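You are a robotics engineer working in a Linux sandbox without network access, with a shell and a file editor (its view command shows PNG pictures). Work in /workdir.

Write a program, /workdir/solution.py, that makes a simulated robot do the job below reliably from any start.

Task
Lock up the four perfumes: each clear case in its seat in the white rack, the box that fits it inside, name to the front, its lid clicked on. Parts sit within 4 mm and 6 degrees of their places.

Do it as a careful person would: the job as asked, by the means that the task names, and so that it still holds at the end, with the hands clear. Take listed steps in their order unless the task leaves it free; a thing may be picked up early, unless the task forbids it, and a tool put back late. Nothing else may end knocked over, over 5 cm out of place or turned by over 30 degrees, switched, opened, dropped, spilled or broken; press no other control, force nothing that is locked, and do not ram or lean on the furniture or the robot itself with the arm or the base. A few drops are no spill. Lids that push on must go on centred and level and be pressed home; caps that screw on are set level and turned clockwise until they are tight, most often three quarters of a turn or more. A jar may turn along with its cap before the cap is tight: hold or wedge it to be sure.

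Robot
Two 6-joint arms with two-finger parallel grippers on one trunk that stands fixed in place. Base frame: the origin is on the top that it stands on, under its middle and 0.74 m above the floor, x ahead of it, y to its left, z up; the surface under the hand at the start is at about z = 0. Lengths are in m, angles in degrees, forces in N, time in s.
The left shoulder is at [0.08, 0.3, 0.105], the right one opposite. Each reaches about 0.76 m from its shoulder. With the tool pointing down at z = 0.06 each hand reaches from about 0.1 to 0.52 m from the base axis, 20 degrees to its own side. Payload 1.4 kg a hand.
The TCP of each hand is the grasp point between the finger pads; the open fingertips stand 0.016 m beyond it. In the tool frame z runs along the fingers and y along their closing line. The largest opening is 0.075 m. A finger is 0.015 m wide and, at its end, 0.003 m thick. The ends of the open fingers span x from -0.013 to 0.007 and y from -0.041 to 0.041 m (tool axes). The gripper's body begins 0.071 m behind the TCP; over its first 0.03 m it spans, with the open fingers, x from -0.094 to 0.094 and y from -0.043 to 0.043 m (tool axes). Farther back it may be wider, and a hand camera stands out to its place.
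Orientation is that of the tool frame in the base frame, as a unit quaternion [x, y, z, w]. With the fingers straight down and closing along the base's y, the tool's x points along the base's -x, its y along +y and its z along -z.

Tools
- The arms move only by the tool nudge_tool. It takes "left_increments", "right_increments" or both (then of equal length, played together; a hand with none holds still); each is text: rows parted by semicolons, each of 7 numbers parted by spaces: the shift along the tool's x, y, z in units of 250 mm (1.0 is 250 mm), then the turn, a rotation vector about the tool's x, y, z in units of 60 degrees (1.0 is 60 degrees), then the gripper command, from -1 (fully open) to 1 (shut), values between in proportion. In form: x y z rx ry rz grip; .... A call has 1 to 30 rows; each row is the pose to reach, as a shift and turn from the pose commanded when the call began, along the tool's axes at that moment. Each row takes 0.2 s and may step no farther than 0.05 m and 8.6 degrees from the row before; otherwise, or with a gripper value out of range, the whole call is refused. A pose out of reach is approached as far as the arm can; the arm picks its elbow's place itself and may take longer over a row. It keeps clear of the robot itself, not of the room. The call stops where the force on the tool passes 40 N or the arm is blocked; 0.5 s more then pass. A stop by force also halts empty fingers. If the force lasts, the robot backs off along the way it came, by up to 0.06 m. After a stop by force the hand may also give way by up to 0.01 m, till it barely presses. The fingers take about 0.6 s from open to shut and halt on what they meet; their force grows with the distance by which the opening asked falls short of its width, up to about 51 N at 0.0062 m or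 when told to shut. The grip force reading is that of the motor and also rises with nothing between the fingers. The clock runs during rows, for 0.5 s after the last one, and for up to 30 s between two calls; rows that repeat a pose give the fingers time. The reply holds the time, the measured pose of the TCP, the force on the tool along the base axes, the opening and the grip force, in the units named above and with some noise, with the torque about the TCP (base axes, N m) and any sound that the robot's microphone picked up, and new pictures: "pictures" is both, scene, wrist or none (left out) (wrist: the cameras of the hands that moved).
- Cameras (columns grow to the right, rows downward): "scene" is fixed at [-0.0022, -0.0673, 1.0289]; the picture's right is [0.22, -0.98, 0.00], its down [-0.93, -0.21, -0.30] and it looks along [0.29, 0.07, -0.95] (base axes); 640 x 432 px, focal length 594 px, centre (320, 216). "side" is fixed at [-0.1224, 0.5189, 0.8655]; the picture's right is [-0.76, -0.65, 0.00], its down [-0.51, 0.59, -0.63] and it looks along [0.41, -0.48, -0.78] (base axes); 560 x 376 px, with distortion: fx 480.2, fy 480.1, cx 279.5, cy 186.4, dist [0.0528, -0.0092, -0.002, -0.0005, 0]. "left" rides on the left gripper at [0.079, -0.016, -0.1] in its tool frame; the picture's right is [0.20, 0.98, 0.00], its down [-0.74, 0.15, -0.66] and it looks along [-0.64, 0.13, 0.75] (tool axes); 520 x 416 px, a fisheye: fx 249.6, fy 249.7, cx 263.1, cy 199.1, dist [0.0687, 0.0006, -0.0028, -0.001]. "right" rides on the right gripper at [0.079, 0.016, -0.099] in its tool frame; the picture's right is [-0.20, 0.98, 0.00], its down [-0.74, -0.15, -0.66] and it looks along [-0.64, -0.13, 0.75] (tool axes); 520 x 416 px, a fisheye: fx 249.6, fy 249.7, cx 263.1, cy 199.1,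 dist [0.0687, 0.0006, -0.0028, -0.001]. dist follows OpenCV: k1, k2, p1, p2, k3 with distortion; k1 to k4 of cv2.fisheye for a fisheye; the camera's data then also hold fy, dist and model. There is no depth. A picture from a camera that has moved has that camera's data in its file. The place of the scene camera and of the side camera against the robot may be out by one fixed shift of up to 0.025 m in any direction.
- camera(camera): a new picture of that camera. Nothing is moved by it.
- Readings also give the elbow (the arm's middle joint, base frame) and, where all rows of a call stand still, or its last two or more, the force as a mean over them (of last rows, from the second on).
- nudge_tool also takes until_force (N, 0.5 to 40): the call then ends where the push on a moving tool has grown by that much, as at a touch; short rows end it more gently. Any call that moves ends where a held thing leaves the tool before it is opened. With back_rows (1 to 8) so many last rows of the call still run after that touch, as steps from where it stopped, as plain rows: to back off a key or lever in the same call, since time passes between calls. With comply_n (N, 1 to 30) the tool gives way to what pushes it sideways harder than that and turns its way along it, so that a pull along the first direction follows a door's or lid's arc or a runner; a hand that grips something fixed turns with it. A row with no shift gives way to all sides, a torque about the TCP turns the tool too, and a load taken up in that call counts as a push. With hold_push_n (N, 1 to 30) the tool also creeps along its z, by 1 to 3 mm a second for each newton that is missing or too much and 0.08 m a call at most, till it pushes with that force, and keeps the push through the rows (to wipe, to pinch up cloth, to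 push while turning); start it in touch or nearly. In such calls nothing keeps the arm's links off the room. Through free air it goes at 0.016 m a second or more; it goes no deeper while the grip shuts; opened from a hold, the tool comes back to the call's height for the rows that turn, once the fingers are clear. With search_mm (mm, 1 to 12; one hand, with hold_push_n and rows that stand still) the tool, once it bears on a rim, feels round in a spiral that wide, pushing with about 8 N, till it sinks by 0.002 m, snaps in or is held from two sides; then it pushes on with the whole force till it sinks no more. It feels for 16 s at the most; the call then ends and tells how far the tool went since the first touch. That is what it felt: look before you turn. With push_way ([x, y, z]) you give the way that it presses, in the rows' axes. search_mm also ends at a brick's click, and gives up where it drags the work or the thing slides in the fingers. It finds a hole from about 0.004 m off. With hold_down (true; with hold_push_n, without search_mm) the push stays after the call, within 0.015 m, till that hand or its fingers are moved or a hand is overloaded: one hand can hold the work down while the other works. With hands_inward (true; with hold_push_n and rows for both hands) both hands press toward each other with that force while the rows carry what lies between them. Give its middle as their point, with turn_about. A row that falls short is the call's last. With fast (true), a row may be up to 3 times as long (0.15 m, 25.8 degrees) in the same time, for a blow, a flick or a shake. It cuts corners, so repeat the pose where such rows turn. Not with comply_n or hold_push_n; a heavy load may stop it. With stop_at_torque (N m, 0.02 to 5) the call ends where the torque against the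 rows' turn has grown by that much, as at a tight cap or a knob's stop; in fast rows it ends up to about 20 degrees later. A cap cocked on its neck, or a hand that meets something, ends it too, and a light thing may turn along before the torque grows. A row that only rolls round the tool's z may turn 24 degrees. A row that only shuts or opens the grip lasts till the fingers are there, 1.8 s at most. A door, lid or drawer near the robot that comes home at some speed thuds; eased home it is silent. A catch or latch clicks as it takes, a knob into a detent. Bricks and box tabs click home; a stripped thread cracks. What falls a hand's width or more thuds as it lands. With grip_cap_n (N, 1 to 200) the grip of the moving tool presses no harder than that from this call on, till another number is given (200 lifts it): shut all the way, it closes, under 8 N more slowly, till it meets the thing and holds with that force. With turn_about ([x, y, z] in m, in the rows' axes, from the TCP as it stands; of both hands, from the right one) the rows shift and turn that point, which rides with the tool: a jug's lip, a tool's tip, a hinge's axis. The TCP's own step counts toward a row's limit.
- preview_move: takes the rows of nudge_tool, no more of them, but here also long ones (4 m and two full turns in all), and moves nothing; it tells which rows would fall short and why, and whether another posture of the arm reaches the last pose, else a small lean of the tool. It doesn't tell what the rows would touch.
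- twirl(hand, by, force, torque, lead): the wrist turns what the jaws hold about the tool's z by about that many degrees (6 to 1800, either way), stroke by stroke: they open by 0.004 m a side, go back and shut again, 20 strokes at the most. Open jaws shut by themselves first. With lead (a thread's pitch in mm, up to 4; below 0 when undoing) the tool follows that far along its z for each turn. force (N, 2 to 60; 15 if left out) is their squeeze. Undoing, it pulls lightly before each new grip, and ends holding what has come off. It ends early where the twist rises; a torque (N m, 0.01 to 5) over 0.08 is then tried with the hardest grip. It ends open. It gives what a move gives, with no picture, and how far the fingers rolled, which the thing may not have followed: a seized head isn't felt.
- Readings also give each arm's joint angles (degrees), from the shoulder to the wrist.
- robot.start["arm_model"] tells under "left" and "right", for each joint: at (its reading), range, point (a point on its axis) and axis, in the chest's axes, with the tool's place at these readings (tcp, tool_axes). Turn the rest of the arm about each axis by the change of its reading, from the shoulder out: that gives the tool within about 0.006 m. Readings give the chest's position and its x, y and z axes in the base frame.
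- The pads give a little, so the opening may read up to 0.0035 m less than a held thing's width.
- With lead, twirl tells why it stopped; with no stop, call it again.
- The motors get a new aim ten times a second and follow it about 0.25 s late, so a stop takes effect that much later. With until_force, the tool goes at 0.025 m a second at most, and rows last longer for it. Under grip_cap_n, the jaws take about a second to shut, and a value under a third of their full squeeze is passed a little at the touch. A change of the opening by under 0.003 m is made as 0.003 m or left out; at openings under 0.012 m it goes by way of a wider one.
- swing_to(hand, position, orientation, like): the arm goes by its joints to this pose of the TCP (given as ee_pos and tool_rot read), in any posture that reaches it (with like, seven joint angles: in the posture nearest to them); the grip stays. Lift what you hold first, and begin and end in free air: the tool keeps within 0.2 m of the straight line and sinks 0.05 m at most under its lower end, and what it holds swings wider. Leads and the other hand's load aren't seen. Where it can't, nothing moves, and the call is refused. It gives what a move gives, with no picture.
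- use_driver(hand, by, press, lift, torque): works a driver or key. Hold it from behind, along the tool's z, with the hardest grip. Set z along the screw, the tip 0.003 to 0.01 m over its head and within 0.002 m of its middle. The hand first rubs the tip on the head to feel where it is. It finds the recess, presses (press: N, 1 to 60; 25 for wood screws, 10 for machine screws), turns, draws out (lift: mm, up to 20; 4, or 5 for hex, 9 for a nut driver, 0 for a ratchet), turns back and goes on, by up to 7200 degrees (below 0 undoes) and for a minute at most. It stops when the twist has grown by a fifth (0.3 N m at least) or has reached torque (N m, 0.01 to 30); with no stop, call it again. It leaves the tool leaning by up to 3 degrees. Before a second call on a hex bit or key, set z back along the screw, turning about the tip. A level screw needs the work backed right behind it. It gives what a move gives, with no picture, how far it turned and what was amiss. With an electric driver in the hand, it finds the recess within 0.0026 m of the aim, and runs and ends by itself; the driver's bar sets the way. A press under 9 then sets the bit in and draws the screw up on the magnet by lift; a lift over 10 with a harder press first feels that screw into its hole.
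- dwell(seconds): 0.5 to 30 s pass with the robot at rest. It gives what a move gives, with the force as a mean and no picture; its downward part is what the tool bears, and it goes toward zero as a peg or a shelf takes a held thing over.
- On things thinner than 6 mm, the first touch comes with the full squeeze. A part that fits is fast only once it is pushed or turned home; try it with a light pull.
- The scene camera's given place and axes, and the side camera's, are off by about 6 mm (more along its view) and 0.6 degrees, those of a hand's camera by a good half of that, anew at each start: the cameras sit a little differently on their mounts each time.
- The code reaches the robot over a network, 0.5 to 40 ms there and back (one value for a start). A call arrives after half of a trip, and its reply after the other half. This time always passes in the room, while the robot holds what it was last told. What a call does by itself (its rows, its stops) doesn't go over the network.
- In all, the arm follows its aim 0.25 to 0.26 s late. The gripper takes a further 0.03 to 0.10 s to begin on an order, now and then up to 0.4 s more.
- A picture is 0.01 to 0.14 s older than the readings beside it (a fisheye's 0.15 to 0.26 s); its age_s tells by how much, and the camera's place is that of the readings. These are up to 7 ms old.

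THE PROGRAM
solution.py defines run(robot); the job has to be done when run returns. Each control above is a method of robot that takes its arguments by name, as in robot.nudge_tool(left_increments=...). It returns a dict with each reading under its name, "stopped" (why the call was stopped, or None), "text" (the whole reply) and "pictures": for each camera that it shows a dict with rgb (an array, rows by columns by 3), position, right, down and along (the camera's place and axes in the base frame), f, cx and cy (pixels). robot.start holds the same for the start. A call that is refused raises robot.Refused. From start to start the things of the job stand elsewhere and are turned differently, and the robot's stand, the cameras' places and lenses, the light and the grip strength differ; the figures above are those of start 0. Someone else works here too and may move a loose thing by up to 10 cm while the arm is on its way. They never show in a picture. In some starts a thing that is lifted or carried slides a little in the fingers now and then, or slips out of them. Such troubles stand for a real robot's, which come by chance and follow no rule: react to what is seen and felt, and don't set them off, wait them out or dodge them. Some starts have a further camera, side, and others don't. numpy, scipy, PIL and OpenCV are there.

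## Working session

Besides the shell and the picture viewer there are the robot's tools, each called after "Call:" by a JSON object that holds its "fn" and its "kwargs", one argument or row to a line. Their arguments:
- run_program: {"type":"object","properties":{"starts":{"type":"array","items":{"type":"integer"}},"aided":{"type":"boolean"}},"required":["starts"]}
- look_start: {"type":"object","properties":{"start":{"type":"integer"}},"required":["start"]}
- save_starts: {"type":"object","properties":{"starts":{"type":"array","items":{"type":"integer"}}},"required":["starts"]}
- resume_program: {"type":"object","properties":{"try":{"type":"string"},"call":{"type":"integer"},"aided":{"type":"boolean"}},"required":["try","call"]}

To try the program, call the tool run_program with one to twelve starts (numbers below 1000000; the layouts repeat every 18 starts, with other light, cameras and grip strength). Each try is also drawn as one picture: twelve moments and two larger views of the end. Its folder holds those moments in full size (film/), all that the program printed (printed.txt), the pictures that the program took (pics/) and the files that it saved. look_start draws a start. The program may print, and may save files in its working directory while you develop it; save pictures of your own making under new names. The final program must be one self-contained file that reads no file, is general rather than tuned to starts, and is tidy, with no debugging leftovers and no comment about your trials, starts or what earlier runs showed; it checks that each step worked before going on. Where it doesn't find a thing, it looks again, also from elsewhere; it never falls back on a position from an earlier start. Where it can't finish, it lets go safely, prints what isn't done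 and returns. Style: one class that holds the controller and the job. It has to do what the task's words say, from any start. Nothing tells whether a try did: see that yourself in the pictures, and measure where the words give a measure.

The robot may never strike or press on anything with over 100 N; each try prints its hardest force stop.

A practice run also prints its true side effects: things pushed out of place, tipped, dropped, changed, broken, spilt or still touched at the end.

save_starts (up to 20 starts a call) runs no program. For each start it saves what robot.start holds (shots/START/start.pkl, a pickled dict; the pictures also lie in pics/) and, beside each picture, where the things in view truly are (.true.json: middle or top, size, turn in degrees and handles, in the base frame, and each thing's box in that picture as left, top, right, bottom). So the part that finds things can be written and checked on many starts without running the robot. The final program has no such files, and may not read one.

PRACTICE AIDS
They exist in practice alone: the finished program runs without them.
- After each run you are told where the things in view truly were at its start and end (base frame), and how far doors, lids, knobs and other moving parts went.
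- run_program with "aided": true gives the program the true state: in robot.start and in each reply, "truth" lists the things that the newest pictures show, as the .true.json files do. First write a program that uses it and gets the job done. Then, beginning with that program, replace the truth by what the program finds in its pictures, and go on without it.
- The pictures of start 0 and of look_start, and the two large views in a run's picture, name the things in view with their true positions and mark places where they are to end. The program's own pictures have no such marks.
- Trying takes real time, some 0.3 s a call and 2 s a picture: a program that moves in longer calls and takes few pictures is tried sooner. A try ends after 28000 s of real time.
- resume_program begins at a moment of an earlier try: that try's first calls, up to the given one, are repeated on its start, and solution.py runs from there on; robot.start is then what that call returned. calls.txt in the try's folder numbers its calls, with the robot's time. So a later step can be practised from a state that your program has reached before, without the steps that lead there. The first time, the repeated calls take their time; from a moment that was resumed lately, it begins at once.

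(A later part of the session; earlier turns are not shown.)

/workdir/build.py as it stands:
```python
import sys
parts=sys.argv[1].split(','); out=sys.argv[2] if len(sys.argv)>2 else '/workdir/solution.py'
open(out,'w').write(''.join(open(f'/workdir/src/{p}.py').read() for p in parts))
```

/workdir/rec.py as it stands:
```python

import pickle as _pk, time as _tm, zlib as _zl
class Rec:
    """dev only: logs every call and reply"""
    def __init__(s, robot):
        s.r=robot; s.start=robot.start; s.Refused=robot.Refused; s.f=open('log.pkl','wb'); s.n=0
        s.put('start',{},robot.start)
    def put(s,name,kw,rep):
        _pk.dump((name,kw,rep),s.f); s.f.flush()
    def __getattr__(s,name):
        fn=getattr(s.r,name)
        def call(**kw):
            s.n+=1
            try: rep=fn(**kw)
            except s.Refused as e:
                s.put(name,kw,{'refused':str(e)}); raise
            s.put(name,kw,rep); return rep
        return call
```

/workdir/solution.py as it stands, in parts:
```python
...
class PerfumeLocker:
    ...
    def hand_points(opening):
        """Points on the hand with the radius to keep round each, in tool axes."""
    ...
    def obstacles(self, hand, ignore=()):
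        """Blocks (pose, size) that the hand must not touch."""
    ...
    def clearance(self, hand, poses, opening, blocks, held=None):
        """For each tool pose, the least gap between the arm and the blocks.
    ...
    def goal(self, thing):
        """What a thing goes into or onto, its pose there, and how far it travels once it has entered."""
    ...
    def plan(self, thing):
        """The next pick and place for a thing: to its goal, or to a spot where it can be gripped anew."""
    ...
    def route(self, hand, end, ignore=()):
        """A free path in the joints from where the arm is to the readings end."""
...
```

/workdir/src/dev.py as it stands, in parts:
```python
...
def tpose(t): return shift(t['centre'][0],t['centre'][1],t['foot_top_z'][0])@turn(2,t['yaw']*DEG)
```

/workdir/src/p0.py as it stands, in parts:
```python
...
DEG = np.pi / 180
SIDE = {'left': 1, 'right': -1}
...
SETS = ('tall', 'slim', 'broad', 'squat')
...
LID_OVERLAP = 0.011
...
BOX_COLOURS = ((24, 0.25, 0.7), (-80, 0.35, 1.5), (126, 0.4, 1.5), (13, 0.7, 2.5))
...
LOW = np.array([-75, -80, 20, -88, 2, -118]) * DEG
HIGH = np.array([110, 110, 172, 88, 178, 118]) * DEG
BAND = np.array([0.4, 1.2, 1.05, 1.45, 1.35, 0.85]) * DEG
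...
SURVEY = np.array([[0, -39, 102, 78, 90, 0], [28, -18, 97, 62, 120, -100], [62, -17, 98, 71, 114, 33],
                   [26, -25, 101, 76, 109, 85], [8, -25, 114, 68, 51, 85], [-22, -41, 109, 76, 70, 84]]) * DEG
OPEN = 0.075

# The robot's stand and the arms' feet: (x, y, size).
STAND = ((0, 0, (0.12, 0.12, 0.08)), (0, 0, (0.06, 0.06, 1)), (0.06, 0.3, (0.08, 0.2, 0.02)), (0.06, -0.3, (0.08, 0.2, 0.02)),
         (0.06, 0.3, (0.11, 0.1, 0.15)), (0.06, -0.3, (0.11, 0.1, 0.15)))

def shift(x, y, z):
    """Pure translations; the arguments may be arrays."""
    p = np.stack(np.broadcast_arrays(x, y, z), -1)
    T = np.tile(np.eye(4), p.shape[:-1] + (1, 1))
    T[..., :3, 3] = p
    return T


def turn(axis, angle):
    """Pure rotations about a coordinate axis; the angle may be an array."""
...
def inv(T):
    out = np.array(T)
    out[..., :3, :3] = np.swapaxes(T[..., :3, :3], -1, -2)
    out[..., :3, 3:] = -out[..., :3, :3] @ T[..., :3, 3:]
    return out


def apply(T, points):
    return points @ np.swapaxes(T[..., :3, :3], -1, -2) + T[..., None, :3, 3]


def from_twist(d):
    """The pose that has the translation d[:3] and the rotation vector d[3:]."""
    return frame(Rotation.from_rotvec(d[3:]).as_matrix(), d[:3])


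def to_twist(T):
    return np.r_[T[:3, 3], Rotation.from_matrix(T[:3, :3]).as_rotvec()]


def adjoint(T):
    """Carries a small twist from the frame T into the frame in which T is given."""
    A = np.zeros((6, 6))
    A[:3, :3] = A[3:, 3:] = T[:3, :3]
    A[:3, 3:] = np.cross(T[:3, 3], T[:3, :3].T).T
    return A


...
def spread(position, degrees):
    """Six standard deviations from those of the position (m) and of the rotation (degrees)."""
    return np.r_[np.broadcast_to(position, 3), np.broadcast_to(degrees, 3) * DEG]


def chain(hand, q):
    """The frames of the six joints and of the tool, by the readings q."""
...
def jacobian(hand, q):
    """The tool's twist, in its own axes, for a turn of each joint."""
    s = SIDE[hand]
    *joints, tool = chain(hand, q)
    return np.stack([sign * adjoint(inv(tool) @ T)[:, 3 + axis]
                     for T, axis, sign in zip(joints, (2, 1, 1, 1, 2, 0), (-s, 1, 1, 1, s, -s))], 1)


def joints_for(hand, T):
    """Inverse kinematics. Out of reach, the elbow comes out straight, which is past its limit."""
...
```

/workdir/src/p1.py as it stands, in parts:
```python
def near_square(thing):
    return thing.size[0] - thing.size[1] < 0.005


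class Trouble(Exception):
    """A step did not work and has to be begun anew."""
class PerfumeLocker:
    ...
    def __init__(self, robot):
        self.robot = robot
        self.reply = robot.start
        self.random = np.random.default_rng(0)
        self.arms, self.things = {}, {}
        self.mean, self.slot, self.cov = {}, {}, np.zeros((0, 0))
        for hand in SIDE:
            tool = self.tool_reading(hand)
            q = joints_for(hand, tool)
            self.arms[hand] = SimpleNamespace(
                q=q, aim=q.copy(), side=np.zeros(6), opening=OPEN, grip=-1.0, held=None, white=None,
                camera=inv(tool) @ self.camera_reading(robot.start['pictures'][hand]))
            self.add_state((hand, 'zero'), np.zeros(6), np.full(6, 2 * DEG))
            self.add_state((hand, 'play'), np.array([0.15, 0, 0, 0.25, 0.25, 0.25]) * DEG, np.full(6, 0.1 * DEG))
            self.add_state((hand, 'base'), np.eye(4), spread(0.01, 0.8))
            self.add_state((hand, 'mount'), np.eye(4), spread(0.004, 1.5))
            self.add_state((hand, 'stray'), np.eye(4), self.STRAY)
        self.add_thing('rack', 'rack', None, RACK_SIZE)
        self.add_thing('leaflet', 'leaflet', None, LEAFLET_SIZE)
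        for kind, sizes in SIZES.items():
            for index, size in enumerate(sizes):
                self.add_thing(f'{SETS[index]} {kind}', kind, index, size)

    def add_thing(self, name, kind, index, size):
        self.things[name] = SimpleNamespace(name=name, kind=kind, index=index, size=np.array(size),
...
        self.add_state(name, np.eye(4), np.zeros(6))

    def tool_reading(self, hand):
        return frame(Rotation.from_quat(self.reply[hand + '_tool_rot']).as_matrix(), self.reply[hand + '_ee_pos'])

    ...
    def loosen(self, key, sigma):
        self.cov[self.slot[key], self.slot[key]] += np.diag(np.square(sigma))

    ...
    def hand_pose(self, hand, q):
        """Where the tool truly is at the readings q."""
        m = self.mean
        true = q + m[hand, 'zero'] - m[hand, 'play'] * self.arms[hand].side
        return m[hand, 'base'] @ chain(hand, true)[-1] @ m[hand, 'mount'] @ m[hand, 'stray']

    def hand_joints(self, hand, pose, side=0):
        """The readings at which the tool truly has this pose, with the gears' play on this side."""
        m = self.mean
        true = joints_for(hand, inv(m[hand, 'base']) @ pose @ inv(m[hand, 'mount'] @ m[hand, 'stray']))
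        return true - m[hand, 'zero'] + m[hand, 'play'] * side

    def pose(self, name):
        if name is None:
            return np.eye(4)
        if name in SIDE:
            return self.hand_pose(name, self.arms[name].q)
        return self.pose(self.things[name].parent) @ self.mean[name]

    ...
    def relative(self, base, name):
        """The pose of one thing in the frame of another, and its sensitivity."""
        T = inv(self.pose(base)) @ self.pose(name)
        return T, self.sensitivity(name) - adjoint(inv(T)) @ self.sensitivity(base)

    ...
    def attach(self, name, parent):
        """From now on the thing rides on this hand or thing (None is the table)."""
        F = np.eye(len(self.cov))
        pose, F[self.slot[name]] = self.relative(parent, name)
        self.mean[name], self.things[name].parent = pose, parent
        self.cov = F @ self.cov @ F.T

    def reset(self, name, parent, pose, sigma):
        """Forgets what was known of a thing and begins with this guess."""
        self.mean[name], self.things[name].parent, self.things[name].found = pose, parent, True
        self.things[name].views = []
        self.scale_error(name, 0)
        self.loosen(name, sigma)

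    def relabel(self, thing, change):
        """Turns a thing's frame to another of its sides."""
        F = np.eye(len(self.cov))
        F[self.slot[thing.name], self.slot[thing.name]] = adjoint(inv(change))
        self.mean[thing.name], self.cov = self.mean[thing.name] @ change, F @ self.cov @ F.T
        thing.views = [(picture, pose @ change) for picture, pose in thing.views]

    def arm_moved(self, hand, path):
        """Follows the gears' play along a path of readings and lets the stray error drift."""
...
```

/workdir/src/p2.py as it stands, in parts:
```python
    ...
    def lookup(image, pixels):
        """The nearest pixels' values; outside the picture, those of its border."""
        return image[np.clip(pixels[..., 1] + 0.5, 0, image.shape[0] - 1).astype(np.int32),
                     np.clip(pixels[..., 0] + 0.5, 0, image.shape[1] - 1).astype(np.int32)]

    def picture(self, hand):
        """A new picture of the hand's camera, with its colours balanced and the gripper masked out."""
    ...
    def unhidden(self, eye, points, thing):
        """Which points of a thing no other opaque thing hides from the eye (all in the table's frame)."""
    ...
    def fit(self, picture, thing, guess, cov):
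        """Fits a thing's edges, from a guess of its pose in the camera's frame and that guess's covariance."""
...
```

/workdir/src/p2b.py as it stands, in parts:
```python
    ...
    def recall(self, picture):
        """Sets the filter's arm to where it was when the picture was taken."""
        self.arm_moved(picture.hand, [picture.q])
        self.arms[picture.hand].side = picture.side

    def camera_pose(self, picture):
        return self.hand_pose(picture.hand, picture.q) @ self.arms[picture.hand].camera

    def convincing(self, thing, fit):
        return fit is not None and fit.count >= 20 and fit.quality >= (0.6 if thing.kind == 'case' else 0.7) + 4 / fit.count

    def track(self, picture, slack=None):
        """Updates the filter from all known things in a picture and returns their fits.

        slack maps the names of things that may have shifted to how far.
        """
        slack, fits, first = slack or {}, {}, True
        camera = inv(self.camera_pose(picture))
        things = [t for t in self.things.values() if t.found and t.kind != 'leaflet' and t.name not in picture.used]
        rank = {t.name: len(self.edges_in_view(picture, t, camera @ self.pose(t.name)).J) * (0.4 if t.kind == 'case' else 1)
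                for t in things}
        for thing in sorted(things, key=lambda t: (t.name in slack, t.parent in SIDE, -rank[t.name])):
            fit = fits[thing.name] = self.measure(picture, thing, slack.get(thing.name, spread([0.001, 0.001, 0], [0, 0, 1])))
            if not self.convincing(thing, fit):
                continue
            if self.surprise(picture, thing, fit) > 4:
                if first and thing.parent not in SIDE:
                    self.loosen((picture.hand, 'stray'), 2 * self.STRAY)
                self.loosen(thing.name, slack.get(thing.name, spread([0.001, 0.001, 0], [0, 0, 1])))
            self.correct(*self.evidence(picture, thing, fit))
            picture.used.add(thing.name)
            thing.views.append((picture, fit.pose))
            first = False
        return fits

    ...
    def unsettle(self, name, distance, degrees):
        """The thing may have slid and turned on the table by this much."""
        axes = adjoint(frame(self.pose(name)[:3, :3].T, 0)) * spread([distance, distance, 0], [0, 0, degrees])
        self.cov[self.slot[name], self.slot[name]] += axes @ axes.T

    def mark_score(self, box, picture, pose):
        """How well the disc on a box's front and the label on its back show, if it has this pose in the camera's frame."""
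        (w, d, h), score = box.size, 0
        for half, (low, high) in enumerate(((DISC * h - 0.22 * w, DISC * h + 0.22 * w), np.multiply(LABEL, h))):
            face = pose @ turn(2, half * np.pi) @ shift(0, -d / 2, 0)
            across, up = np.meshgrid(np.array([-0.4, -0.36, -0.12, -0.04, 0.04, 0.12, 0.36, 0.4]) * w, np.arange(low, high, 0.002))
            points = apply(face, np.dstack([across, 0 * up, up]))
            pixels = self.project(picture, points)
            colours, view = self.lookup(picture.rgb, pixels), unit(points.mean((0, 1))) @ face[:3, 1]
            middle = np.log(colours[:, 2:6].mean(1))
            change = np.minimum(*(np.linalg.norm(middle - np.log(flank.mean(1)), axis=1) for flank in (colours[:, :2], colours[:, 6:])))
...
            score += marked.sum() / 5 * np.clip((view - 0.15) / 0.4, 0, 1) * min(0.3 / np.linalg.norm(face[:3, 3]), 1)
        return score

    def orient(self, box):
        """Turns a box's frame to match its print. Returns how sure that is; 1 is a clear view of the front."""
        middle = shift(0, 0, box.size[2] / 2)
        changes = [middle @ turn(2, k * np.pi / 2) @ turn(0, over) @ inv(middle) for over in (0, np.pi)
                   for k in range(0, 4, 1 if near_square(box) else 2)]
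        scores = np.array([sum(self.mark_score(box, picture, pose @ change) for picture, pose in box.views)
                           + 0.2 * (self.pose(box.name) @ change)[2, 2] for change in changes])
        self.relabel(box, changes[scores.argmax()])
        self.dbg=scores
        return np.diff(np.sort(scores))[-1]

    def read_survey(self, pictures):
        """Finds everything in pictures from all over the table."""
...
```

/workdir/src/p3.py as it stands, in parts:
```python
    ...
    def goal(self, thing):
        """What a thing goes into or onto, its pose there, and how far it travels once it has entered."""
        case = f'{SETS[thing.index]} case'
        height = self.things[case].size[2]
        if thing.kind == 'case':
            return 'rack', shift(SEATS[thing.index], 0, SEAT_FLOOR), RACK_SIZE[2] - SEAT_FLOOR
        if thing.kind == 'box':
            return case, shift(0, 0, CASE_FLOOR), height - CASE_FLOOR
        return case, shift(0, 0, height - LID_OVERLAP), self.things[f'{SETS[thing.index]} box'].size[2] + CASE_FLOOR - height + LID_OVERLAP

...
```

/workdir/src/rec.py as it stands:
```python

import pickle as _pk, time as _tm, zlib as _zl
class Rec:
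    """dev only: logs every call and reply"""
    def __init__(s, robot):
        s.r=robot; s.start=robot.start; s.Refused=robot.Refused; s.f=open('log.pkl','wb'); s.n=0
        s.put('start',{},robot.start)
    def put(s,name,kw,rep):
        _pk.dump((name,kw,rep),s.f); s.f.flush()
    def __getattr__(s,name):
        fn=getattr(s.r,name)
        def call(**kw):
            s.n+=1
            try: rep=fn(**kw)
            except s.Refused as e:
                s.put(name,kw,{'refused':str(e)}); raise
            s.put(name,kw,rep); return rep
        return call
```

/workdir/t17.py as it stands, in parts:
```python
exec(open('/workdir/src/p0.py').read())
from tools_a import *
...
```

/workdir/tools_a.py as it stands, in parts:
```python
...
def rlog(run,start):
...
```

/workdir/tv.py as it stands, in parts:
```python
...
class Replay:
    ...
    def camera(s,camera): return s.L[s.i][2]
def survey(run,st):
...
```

View /workdir/v/m0.png

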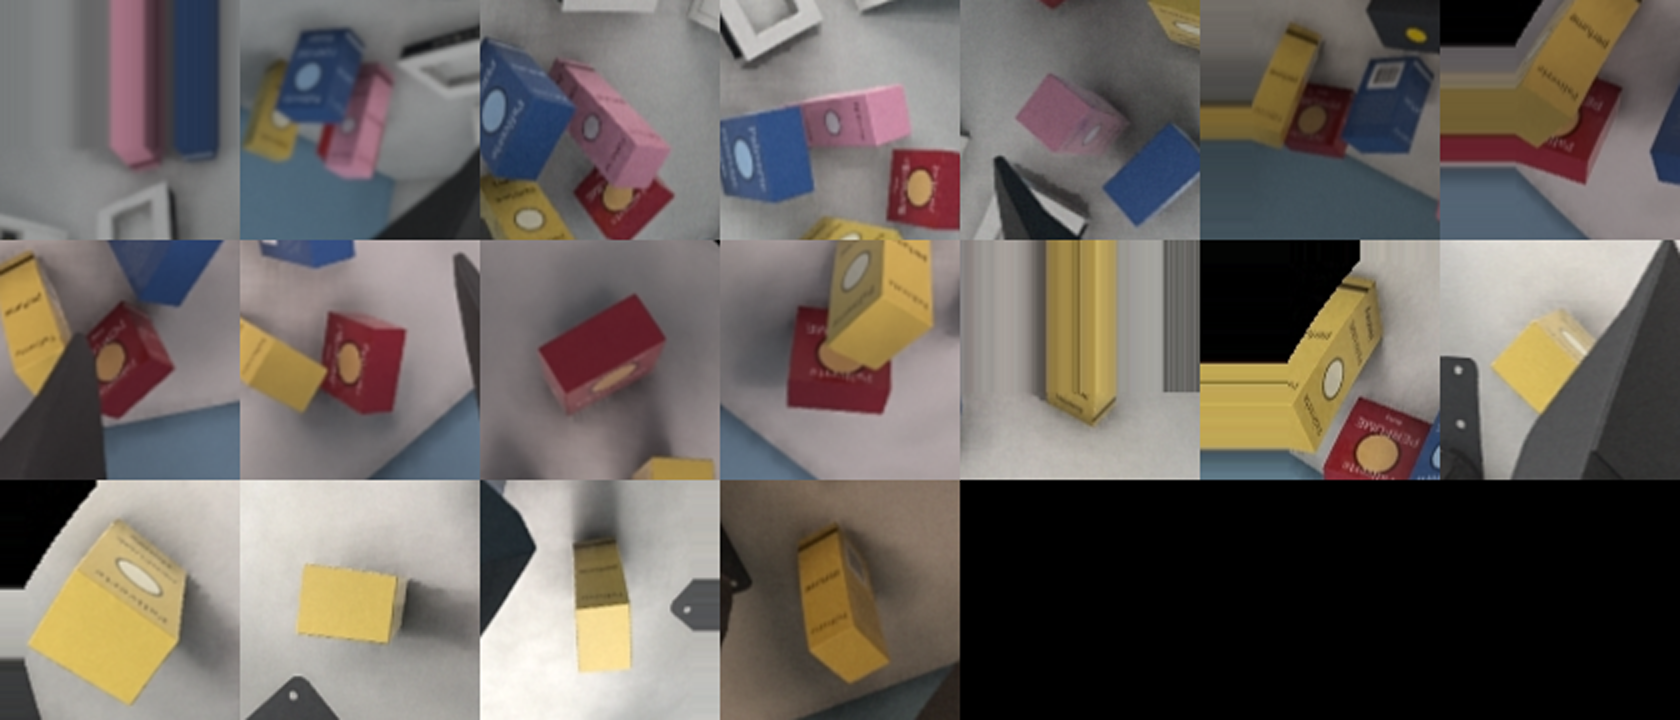

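```bash
cd /workdir; python3 - <<'E'
s=open('src/p1.py').read()
s=s.replace("""        self.things[name] = SimpleNamespace(name=name, kind=kind, index=index, size=np.array(size),
                                            outline=self.outline(kind, size), parent=None, found=False, done=False, views=[])
""","""        thing = self.things[name] = SimpleNamespace(name=name, kind=kind, index=index, size=np.array(size), parent=None,
                                                    outline=self.outline(kind, size), found=False, done=False)
        middle = shift(0, 0, size[2] / 2)
        thing.sides = np.array([middle @ turn(2, k * np.pi / 2) @ turn(0, over) @ inv(middle) for over in (0, np.pi)
                                for k in range(0, 4, 1 if near_square(thing) else 2)])
""")
s=s.replace("        self.things[name].views = []\n","        self.things[name].marks = np.zeros(len(self.things[name].sides))\n")
s=s.replace("        thing.views = [(picture, pose @ change) for picture, pose in thing.views]\n","        thing.sides = inv(change) @ thing.sides\n")
open('src/p1.py','w').write(s)
s=open('src/p2b.py').read()
s=s.replace("            thing.views.append((picture, fit.pose))\n","""            if thing.kind == 'box':
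                thing.marks += [self.mark_score(thing, picture, fit.pose @ side) for side in thing.sides]
""")
s=s.replace("""        (w, d, h), score = box.size, 0
""","""        (w, d, h), score, camera = box.size, 0, self.camera_pose(picture)
""")
s=s.replace("""            marked = (change ** 2 / (change ** 2 + (0.8 * BOX_COLOURS[box.index][1]) ** 2) - 0.4) * self.lookup(picture.free, pixels).all(1)
""","""            shown = self.lookup(picture.free, pixels) & self.unhidden(camera[:3, 3], apply(camera, points), box)
            marked = (change ** 2 / (change ** 2 + (0.65 * BOX_COLOURS[box.index][1]) ** 2) - 0.4) * shown.all(1)
""")
a=s.index("        middle = shift(0, 0, box.size[2] / 2)\n        changes"); b=s.index("        self.dbg=scores")
s=s[:a]+"""        scores = box.marks + 0.3 * (self.pose(box.name) @ box.sides)[:, 2, 2]
        self.relabel(box, box.sides[scores.argmax()])
"""+s[b:]
open('src/p2b.py','w').write(s)
E
cat > t25.py <<'E'
from td import *
order=(4,2,3,5,1,0,10,8,9,11,7,6); ims=[]
for st in map(int,sys.argv[1:]):
    P,pics,TR=survey(7,st)
    P.read_survey([pics[i] for i in order])
    for t in P.things.values():
        if t.kind=='box':
            m=P.orient(t); print(st,t.name,'%.2f'%m,P.dbg,'%.0f'%(np.linalg.norm(to_twist(inv(P.pose(t.name))@tpose(TR[t.name]))[3:])/DEG))
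E
python3 t25.py 1 2 9 12 7 15
```

```text
1 tall box 0.96 [-0.1  1.3 -0.4  0.3 -1.4 -1.7 -0.8 -0.7] 2
1 slim box 3.04 [-0.3  2.7 -1.5 -0.4] 0
1 broad box 3.59 [-0.4  5.1 -0.7  1.5] 0
1 squat box 0.95 [-0.3  1.7 -0.1  0.7] 0
2 tall box 0.83 [ 0.4 -1.7 -0.4 -3.3 -0.6 -5.4 -0.8 -2.7] 0
2 slim box 0.74 [-0.1  0.7 -0.7 -0.4] 0
2 broad box 2.97 [ 4.7 -2.8  1.7 -3.9] 1
2 squat box 0.95 [-0.1  1.2 -0.2  0.2] 1
9 tall box 2.51 [-1.2 -1.7  1.4 -1.2 -1.8 -1.9 -1.7 -5.6] 0
9 slim box 0.38 [ 0.5  0.1 -0.5 -0.5] 1
9 broad box 2.91 [-0.5  3.  -0.6  0.1] 0
9 squat box 1.09 [-0.2  3.1  0.5  2. ] 0
12 tall box 2.19 [-0.3  2.4  0.2 -2.6 -1.7 -2.7 -0.8 -2.5] 0
12 slim box 0.19 [ 0.2  0.4 -0.6 -0.3] 0
12 broad box 2.29 [-0.3  2.7 -0.6  0.5] 0
12 squat box 0.39 [ 0.3 -0.1 -0.3 -1. ] 1
7 tall box 3.12 [-2.6 -0.8  2.3 -1.5 -2.6 -3.1 -2.8 -1.5] 1
7 slim box 2.23 [-0.7  1.7 -1.5 -0.6] 2
7 broad box 1.61 [-0.1  1.9 -0.6  0.3] 1
7 squat box 0.46 [ 0.1  0.6 -0.3 -0.1] 0
15 tall box 2.85 [-3.3 -0.3  2.5 -0.6 -3.1 -0.8 -3.1 -1.5] 1
15 slim box 0.96 [ 0.7 -0.2 -0.5 -0.9] 1
15 broad box 2.00 [-0.3  1.9 -0.8 -0.1] 1
15 squat box 0.68 [ 0.4 -0.3 -0.4 -1. ] 0
```

```bash
cd /workdir; python3 - <<'E'
from tools_a import *
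L=rlog(8,1)
keys=set()
for n,k,r in L: keys|=set(r.keys())
print(keys)
print(L[-3][2]['text'])
import glob
seen=set()
for d in glob.glob('runs/00[4-8]*'):
    run,st=d.split('/')[1].split('_start')
    try: L=rlog(int(run),int(st))
    except Exception as e: continue
    for n,k,r in L:
        if r.get('stopped') and r['stopped'] not in seen: seen.add(r['stopped']); print(d,r['stopped'])
        if 'refused' in r: print(d,r)
        for kk in r:
            if kk not in keys and kk not in seen: seen.add(kk); print(d,kk,str(r[kk])[:200])
print(L[0][2].get('truth',[])[:2])
E
```

```text
{'left_ee_pos', 'left_mean force', 'right_finger_force', 'right_elbow', 'left_finger_force', 'left_joint angles', 'truth', 'chest position', 'left_grip_width', 'right_tool_rot', 'chest axes', 'stopped', 'right_ft_torque', "right joints allow a turn about the tool's z of", 't', 'right_ee_pos', 'right_mean force', 'pictures', 'right_force', 'left_tool_rot', "left joints allow a turn about the tool's z of", 'left_elbow', 'right_grip_width', 'right_joint angles', 'left_force', 'left_ft_torque', 'arm_model', 'left hand out of reach, approached as far as the arm can', 'text'}
t: 578.1
left_ee_pos: [0.2022, 0.1676, 0.0147]
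left_tool_rot: [0.0, 0.976, 0.0, 0.217]
left_force: [-6.7, 3.0, 31.0]
left_mean force: [-5.63, 2.93, 29.99]
left_ft_torque: [-0.02, 0.31, 0.15]
left_grip_width: 0.0
left_finger_force: 43.3
left_joint angles: [49.9, -22.9, 0.0, 148.4, 37.7, 108.9, 47.0]
left_elbow: [0.0072, 0.363, 0.3479]
right_ee_pos: [0.2182, -0.3012, 0.2536]
right_tool_rot: [0.005, 0.943, -0.002, 0.332]
right_force: [1.2, -0.7, 1.4]
right_mean force: [1.07, 0.08, 1.44]
right_ft_torque: [0.01, -0.09, 0.11]
right_grip_width: 0.075
right_finger_force: 0.1
right_joint angles: [0.0, -40.4, 0.0, 104.1, 77.5, 90.5, 0.4]
right_elbow: [-0.0909, -0.3001, 0.3062]
left joints allow a turn about the tool's z of: [10.0, -70.0]
chest position: [-0.0001, -0.0001, 0.1048]
chest axes: [[1.0, 0.0, 0.0002], [0.0, 1.0, 0.0002], [-0.0002, -0.0002, 1.0]]
runs/007_start1 taken 
runs/007_start1 stopped in row 15 (left hand): the force on the tool passed its limit at 40 N (the readings are from after the stop); the commanded pose is now the measured one
runs/007_start1 stops so far 1, the hardest at 40 N
runs/007_start1 stopped in row 15 (left hand) the force on the tool passed its limit at 40 N (the readings are from after the stop); the commanded pose is now the measured one
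runs/007_start1 {'refused': 'row 1 steps farther than a row can; nothing moved'}
runs/007_start1 refused row 1 steps farther than a row can; nothing moved
runs/006_start3 head pan, tilt [8.2, 58.7]
[{'name': 'perfume rack', 'centre': [0.326, -0.051, 0.011], 'size': [0.36, 0.08, 0.022], 'yaw': -84.0, 'tilt': 0, 'foot_top_z': [0.0, 0.022]}, {'name': 'tall security case', 'centre': [0.246, 0.331, 0.054], 'size': [0.045, 0.043, 0.108], 'yaw': -110.0, 'tilt': 0, 'foot_top_z': [0.0, 0.108]}]
```

```bash
cd /workdir; cat > src/p4.py <<'E'

    # ------------------------------------------------------------------ moving

    def send(self, hand, aims, passed=(), **options):
        """Plays aims for the joints, a row for each, with more rows where a step is too long.

        passed lists the readings at which joints turn back on the way.
        """
        arm, rows = self.arms[hand], []
        aims = np.clip(aims, LOW, HIGH)
        for a, b in zip([arm.aim, *aims], aims):
            step = to_twist(inv(chain(hand, a)[-1]) @ chain(hand, b)[-1])
            count = int(max(np.linalg.norm(step[:3]) / 0.04, np.linalg.norm(step[3:]) / (7 * DEG))) + 1
            rows += list(np.linspace(a, b, count + 1)[1:])
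        for k in range(0, len(rows), 30):
            steps = inv(chain(hand, arm.aim)[-1]) @ chain(hand, np.array(rows[k:k + 30]))[-1]
            text = ';'.join(' '.join(f'{v:.6f}' for v in (*(to_twist(T) / spread(0.25, 60)), arm.grip)) for T in steps)
            self.reply = self.robot.nudge_tool(**{hand + '_increments': text}, **options)
            self.clicked |= 'click' in self.reply['text']
            arm.aim, reached = rows[k:k + 30][-1], joints_for(hand, self.tool_reading(hand))
            if self.reply['stopped']:
                arm.aim = reached
                self.arm_moved(hand, [reached])
                raise Trouble(self.reply['stopped'])
        self.arm_moved(hand, [*passed, reached])

    def follow(self, hand, path, pace=0.1, halt=True):
        """Moves along a path of readings. Each joint's aim leads by what its friction holds back."""
        arm, aims = self.arms[hand], []
        lead = arm.aim - arm.q
        for a, b in zip([arm.q, *path], path):
            lead = np.where(np.abs(b - a) > 0.05 * DEG, np.sign(b - a) * BAND, lead)
            shares = np.linspace(0, 1, int(np.abs(b - a).max() / pace) + 2 + halt)[1:, None]
            aims += list(a + (b - a) * ((1 - np.cos(np.pi * shares)) / 2 if halt else shares) + lead)
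        self.send(hand, aims + aims[-1:] * 2 + [path[-1]], path[:-1])

    def travel(self, hand, end, ignore=()):
        """Goes to the readings end on a free path."""
        if np.abs(end - self.arms[hand].q).max() > 1.5 * DEG:
            self.follow(hand, self.route(hand, end, ignore)[1:])

    def glide(self, hand, *poses, step=0.01):
        """Moves the tool in straight lines through these poses."""
        way = [self.pose(hand)]
        for pose in poses:
            start = way[-1]
            twist = to_twist(inv(start) @ pose)
            count = int(max(np.linalg.norm(twist[:3]), 0.2 * np.linalg.norm(twist[3:])) / step) + 1
            way += [start @ from_twist(twist * share) for share in np.linspace(0, 1, count + 1)[1:]]
        sides = np.sign(np.diff(self.hand_joints(hand, np.array(way)), axis=0))
        self.follow(hand, np.clip(self.hand_joints(hand, np.array(way[1:]), sides), LOW, HIGH), halt=False)

    def set_opening(self, hand, opening, **options):
        """Sets the fingers and returns how far apart they are."""
        arm = self.arms[hand]
        arm.grip = 1 - 2 * opening / OPEN
        self.send(hand, [arm.aim] * 3, **options)
        arm.opening = self.reply[hand + '_grip_width']
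        return arm.opening

    def creep(self, hand, end, way):
        """Sets some joints finely: they draw back, then come slowly in the given way (1, -1, or 0 to stay)."""
        arm = self.arms[hand]
        end, row = np.where(way != 0, end, arm.aim), ((way > 0).astype(int), np.arange(6))
        last, back = end + way * arm.lead[row], 1.5 * DEG * way
        self.send(hand, [end - back - way * BAND] * 3 + list(np.linspace(last - back, last, 7)[1:]) + [last] * 2 + [end],
                  [np.where(way != 0, end, arm.q) - back])
        arm.lead[row] -= 0.4 * way * np.clip(arm.q - end, -0.5 * DEG, 0.5 * DEG)

    def landing(self, hand, target, q=None):
        """How the held thing would meet its target if the shoulder alone lowered it.

        Returns its error there, how each joint changes that error, and the shoulder's reading.
        """
        q, held = np.array(self.arms[hand].q if q is None else q), self.mean[self.arms[hand].held]
        for _ in range(3):
            error = to_twist(inv(target) @ self.hand_pose(hand, q) @ held)
            J = adjoint(inv(self.mean[hand, 'mount'] @ held)) @ jacobian(hand, q + self.mean[hand, 'zero'])
            q[1] -= error[2] / J[2, 1]
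        return error, J, q

    def settle(self, hand, target, gap, tolerance):
        """Trims the joints till the held thing hangs over its target. Returns how far off it was at first."""
        arm = self.arms[hand]
        levers = np.array([1, 1, 0, 0.015, 0.015, self.things[arm.held].size[0] / 2])
        subsets = (np.arange(1, 64)[:, None] >> np.arange(6) & 1).astype(bool)
        misses = []
        for tries in range(8):
            error, J, down = self.landing(hand, target)
            height = (arm.q - down)[1] * J[2, 1]
            misses.append(np.hypot(np.linalg.norm(error * levers), max(0, gap - height - 0.004)))
            if misses[-1] < tolerance * (1 + tries / 10):
                break
            residual = np.r_[error * levers, 0.06 * (height - gap)]
            A = np.vstack([(J - np.outer(J[:, 1], J[2]) / J[2, 1]) * levers[:, None], 0.06 * J[2]])
            options = []
            for moving in subsets:
                B = A * moving
                step = -np.linalg.solve(B.T @ B + 0.004 ** 2 * np.eye(6), B.T @ residual)
                cost = np.sum((residual + B @ step) ** 2) + np.sum((B * SCATTER) ** 2) + 1e-9 * moving.sum()
                options.append((cost + max(0, gap - 0.003 - height - J[2] @ step), moving, step))
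            _, moving, step = min(options, key=lambda o: o[0])
            way = np.where(np.abs(J[2]) > 0.1, -np.sign(J[2]), np.where(arm.side < 0, -1, 1)) * moving
            self.creep(hand, arm.q + step + self.mean[hand, 'play'] * (way - arm.side), way)
        return misses[0]

    def push(self, hand, point, force):
        """Presses on a point of the table's frame with this force, by loading each joint with its share."""
        arm, tool = self.arms[hand], self.pose(hand)
        start, q = arm.aim, arm.q
        wrench = np.r_[force @ tool[:3, :3], np.cross(point - tool[:3, 3], force) @ tool[:3, :3]]
        load = jacobian(hand, q + self.mean[hand, 'zero']).T @ wrench / STIFFNESS
        last = q + load + np.clip(load / 2, -BAND, BAND)
        self.send(hand, list(np.linspace(start, last, 9)[1:]) + [last] * 2)
        self.send(hand, list(np.linspace(last, arm.q, 4)[1:]))
E
cat > src/p5.py <<'E'

    # ------------------------------------------------------------------ the job

    def look(self, hand, *things):
        """Takes a picture and tells whether these things show where they are expected, give or take a little."""
        slack = {t.name: spread(0.002, 2.5) if t.parent else spread([0.003, 0.003, 0], [0, 0, 3]) for t in things}
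        for thing in things:
            self.loosen(thing.name, slack[thing.name] / 8)
        picture = self.picture(hand)
        fits = self.track(picture, slack)
        return all(self.convincing(t, fits.get(t.name)) for t in things)

    def survey(self):
        pictures = []
        for hand in SIDE:
            self.follow(hand, [joints_for(hand, shift(-0.01, 0, 0.06) @ self.pose(hand) @ turn(1, -10 * DEG)), PARK])
        for hand in SIDE:
            taken = []
            for q in SURVEY:
                self.follow(hand, [q])
                taken.append(self.picture(hand))
            self.follow(hand, [PARK])
            pictures += [taken[k] for k in (4, 2, 3, 5, 1, 0)]
        now = {hand: (arm.q, arm.side) for hand, arm in self.arms.items()}
        self.read_survey(pictures)
        for hand, (q, side) in now.items():
            self.recall(SimpleNamespace(hand=hand, q=q, side=side))
        self.clutter = max(self.pose(t.name)[1, 3] for t in self.things.values() if t.kind == 'case' and t.found) + 0.08

    def pick(self, thing, option):
        """Grips a thing and lifts it."""
        hand, arm, width = option.hand, self.arms[option.hand], option.grasp.width
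        expected = self.pose(thing.name)
        blocks = self.obstacles(hand, [thing.name])
        openings = np.minimum(width + np.array([0.03, 0.024, 0.018, 0.012]), OPEN)
        stations = self.stations(option.pick, 0)
        self.set_opening(hand, next((o for o in openings if self.clearance(hand, stations, o, blocks).min() > 0.006), openings[-1]))
        self.travel(hand, self.hand_joints(hand, stations[1]))
        if not self.look(hand, thing):
            thing.found = False
            raise Trouble('not where it was')
        if thing.kind == 'box':
            self.orient(thing)
        change = to_twist(inv(expected) @ self.pose(thing.name))
        if np.linalg.norm(change / spread(0.012, 10)) > 1:
            raise Trouble('it stands otherwise')
        grip = self.pose(thing.name) @ inv(expected) @ option.pick @ shift(0, -arm.centre, 0)
        self.glide(hand, grip @ shift(0, 0, -0.035), grip, step=0.007)
        found = self.set_opening(hand, 0, grip_cap_n=GRIP)
        if abs(found + SQUASH - width) > 0.003:
            raise Trouble('the grip missed')
        self.attach(thing.name, hand)
        arm.held = thing.name
        pose = self.mean[thing.name]
        axis = pose[:3, np.abs(pose[1, :3]).argmax()]
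        about = shift(0, pose[1, 3] + pose[1, 2] * thing.size[2] / 2, 0)
        level = from_twist(np.r_[0, 0, 0, np.cross(axis, [0, np.sign(axis[1]), 0])])
        pose = level @ pose
        self.mean[thing.name] = shift(0, arm.centre - pose[1, 3] - pose[1, 2] * thing.size[2] / 2, 0) @ pose
        self.loosen(thing.name, spread(0.002, 1.5))
        self.glide(hand, shift(0, 0, 0.03) @ self.pose(hand))
        if not self.look(hand, thing):
            raise Trouble('not seen in the hand')
        pose = self.mean[thing.name]
        arm.centre += 0.7 * (pose[1, 3] + pose[1, 2] * thing.size[2] / 2 - arm.centre)

    def release(self, hand, thing, parent):
        """Lets go of a thing and draws back."""
        arm = self.arms[hand]
        self.attach(thing.name, parent)
        arm.held = None
        self.set_opening(hand, min(arm.opening + SQUASH + 0.012, OPEN))
        self.glide(hand, self.pose(hand) @ shift(0, 0, -0.045))

    def put_down(self, hand, thing, spot):
        """Stands the held thing on the table."""
        self.travel(hand, self.hand_joints(hand, shift(0, 0, 0.03) @ spot @ inv(self.mean[thing.name])))
        if not self.look(hand, thing):
            raise Trouble('not seen in the hand')
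        tool = spot @ inv(self.mean[thing.name])
        self.glide(hand, shift(0, 0, 0.01) @ tool, shift(0, 0, -0.003) @ tool, step=0.005)
        self.release(hand, thing, None)
        self.reset(thing.name, None, spot, np.zeros(6))
        self.unsettle(thing.name, 0.004, 3)

    def insert(self, hand, thing, half):
        """Puts the held thing in its place."""
        arm, (parent, pose, depth) = self.arms[hand], self.goal(thing)
        pose = pose @ turn(2, half * np.pi)
        entry = LID_OVERLAP if thing.kind == 'lid' else depth
        gap, tolerance = depth - entry + 0.01, TOLERANCE[thing.kind]

        def target(height):
            return self.pose(parent) @ shift(0, 0, height) @ pose

        def height():
            return (inv(target(0)) @ self.pose(thing.name))[2, 3]

        def hover(rise):
            q = self.hand_joints(hand, target(entry) @ inv(self.mean[thing.name]))
            return self.landing(hand, target(entry + gap + rise), q)[2]

        self.travel(hand, hover(0.012))
        for attempt in range(4):
            for round in range(5):
                if not self.look(hand, thing):
                    raise Trouble('not seen in the hand')
                if round == 0:
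                    self.follow(hand, [hover(0)], pace=0.02)
                if self.settle(hand, target(entry), gap, tolerance) < tolerance * (1 + round / 4) and round:
                    break
            self.follow(hand, [self.landing(hand, target(entry - 0.007))[2]], pace=0.006, halt=False)
            if height() < entry - 0.0035:
                break
            self.follow(hand, [self.landing(hand, target(entry + gap + 0.005))[2]], pace=0.02)
        else:
            raise Trouble('it does not go in')
        rest = -0.001
        if thing.kind == 'box':
            fingers = apply(inv(self.mean[thing.name]), self.hand_points(arm.opening)[:, :3])
            rest = max(depth + 0.002 - fingers[:, 2].min(), 0)
        self.glide(hand, target(rest) @ inv(self.mean[thing.name]), step=0.008 if thing.kind == 'box' else 0.003)
        if thing.kind == 'lid':
            self.clicked = False
            for force in (8, 15, 22, 30):
                self.push(hand, self.pose(thing.name)[:3, 3], np.array([0, 0, -force]))
                if self.clicked:
                    break
        elif height() > rest + 0.005:
            raise Trouble('it sticks')
        self.release(hand, thing, parent)
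        self.reset(thing.name, parent, pose, spread([0.001, 0.001, 0.0003], [0.3, 0.3, 1.5]))
        self.look(hand, thing)
        thing.done = True

    def handle(self, thing):
        """Brings a thing to its place, or to where it can be gripped better."""
        if thing.kind == 'box':
            self.orient(thing)
        option = self.plan(thing)
        if not np.isfinite(option.cost):
            raise Trouble('out of reach')
        for hand in SIDE:
            if hand != option.hand:
                self.travel(hand, PARK)
        self.pick(thing, option)
        if option.spot is None:
            self.insert(option.hand, thing, option.half)
        else:
            self.put_down(option.hand, thing, option.spot)

    def run(self):
        self.survey()
        order = [f'{name} case' for name in SETS[::-1]] + [f'{name} {kind}' for kind in ('box', 'lid') for name in SETS]
        for name in order:
            for _ in range(4):
                if not self.things[name].done:
                    try:
                        self.handle(self.things[name])
                    except Trouble as trouble:
                        print('TROUBLE', name, trouble)
                        if str(trouble) != 'it stands otherwise':
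                            return
        for hand in SIDE:
            self.travel(hand, PARK)


def run(robot):
    PerfumeLocker(robot).run()
E
python3 - <<'E'
s=open('/workdir/src/p0.py').read()
s=s.replace("PARK = ","""SCATTER = np.array([0.1, 0.15, 0.22, 0.15, 0.15, 0.15]) * DEG
STIFFNESS = np.array([80, 80, 80, 10, 10, 10])
PARK = """)
s=s.replace("OPEN = 0.075\n","""OPEN = 0.075
GRIP = 22
SQUASH = 0.0015
TOLERANCE = {'case': 0.0005, 'box': 0.0008, 'lid': 0.0005}
""")
open('/workdir/src/p0.py','w').write(s)
s=open('/workdir/src/p1.py').read()
s=s.replace("held=None, white=None,\n","held=None, white=None, centre=0.0,\n                lead=np.array([BAND, BAND]) - np.array([0, 0, 0.3, 0.35, 0, 0]) * DEG,\n")
s=s.replace("        self.arms, self.things = {}, {}\n","        self.arms, self.things, self.clicked, self.clutter = {}, {}, False, 0.55\n")
open('/workdir/src/p1.py','w').write(s)
E
cat > src/dev2.py <<'E'

np.set_printoptions(precision=1,suppress=True,linewidth=200)
TRUTH={}; MM=spread(.001,1)
def _wrap(name,before=None,after=None):
    fn=getattr(PerfumeLocker,name)
    def w(s,*a,**k):
        if before: before(s,*a,**k)
        r=fn(s,*a,**k)
        if after: after(s,r,*a,**k)
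        return r
    setattr(PerfumeLocker,name,w)
def _sn(n): return n[:2]+n.split()[-1][0] if ' ' in n else n[:4]
def _say(s,*a): print('[%d %.0fs]'%(s.robot.n,s.reply['t']),*a,flush=True)
_wrap('plan',after=lambda s,o,t:_say(s,'PLAN',t.name,o.hand,'c%.1f w%d t%d half%d'%(o.cost,o.grasp.width*1000,round(o.grasp.tilt/DEG),o.half),'at',s.pose(t.name)[:2,3]*1000,'' if o.spot is None else 'spot %s'%(o.spot[:2,3]*1000)))
def _tb(s,p,slack=None): s._before={n:s.relative(p.hand,n)[0] for n,t in s.things.items() if t.found}
def _ta(s,fits,p,slack=None):
    if slack is None: return
    out=' '.join('%s%s:%.2f/%d'%('*' if n in slack else '',_sn(n),f.quality,f.count)+('' if n in p.used else '!') for n,f in fits.items() if f is not None)
    for n in slack:
        out+=' d%s'%(to_twist(inv(s._before[n])@s.relative(p.hand,n)[0])/MM)
        t=s.things[n]
        if t.parent in s.things: out+=' off%s'%(to_twist(inv(s.goal(t)[1])@s.mean[n])/MM)
    _say(s,' pic',s.robot.pics,out)
    if DRAW: DRAW(s,p,fits)
DRAW=None
_wrap('track',_tb,_ta)
_wrap('set_opening',after=lambda s,r,h,o,**k:o==0 and _say(s,' grip %.1f f%.1f centre %.1f'%(r*1000,s.reply[h+'_finger_force'],s.arms[h].centre*1000)))
def _sb(s,h,target,gap,tol): s._e0=s.landing(h,target)[0]/MM; s._n0=s.robot.n
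def _sa(s,r,h,target,gap,tol):
    e,J,q=s.landing(h,target); _say(s,' settle',s._e0,'->',e/MM,'n',s.robot.n-s._n0,'h %.1f'%((s.arms[h].q-q)[1]*J[2,1]*1000))
_wrap('settle',_sb,_sa)
def _rel(s,h):
    n=s.arms[h].held
    if not n: return ''
    par,pose,depth=s.goal(s.things[n]); T=inv(s.pose(par)@pose)@s.pose(n)
    if T[0,0]<0: T=turn(2,np.pi)@T
    return to_twist(T)/MM
def _fa(s,r,h,path,pace=.1,halt=True):
    if not halt: _say(s,' moved',h[0],'dq',(s.arms[h].q-path[-1])/DEG,'F',np.array(s.reply[h+'_force']),'rel',_rel(s,h))
_wrap('follow',after=_fa)
_wrap('push',after=lambda s,r,h,pt,f:_say(s,' push',f,'rel',_rel(s,h),'clicked',s.clicked))
def _sda(s,r,h,*a,**k):
    extra=[l for l in s.reply['text'].split('\n') if not l.startswith(('t:','left_','right_','chest','left joints','right joints','stops so'))]
    if extra: _say(s,' NOTE',extra)
_wrap('send',after=_sda)
_wrap('orient',after=lambda s,r,b:_say(s,' orient',b.name,'%.2f'%r))
def run(robot):
    robot=Rec(robot); t0=_tm.time()
    try: PerfumeLocker(robot).run()
    finally: print('calls',robot.n,'pics',robot.pics,'real %.0f cpu %.0f'%(_tm.time()-t0,_tm.process_time()))
E
python3 - <<'E'
s=open('/workdir/src/rec.py').read()
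s=s.replace("s.n=0\n","s.n=0; s.pics=0\n").replace("            s.n+=1\n","            s.n+=1; s.pics+=name=='camera'\n")
open('/workdir/src/rec.py','w').write(s)
E
python3 build.py rec,p0,p1,p2,p2b,p3,p4,p5,dev,dev2 && python3 -c "import ast;ast.parse(open('/workdir/solution.py').read())"
```

```text
(no output)
```

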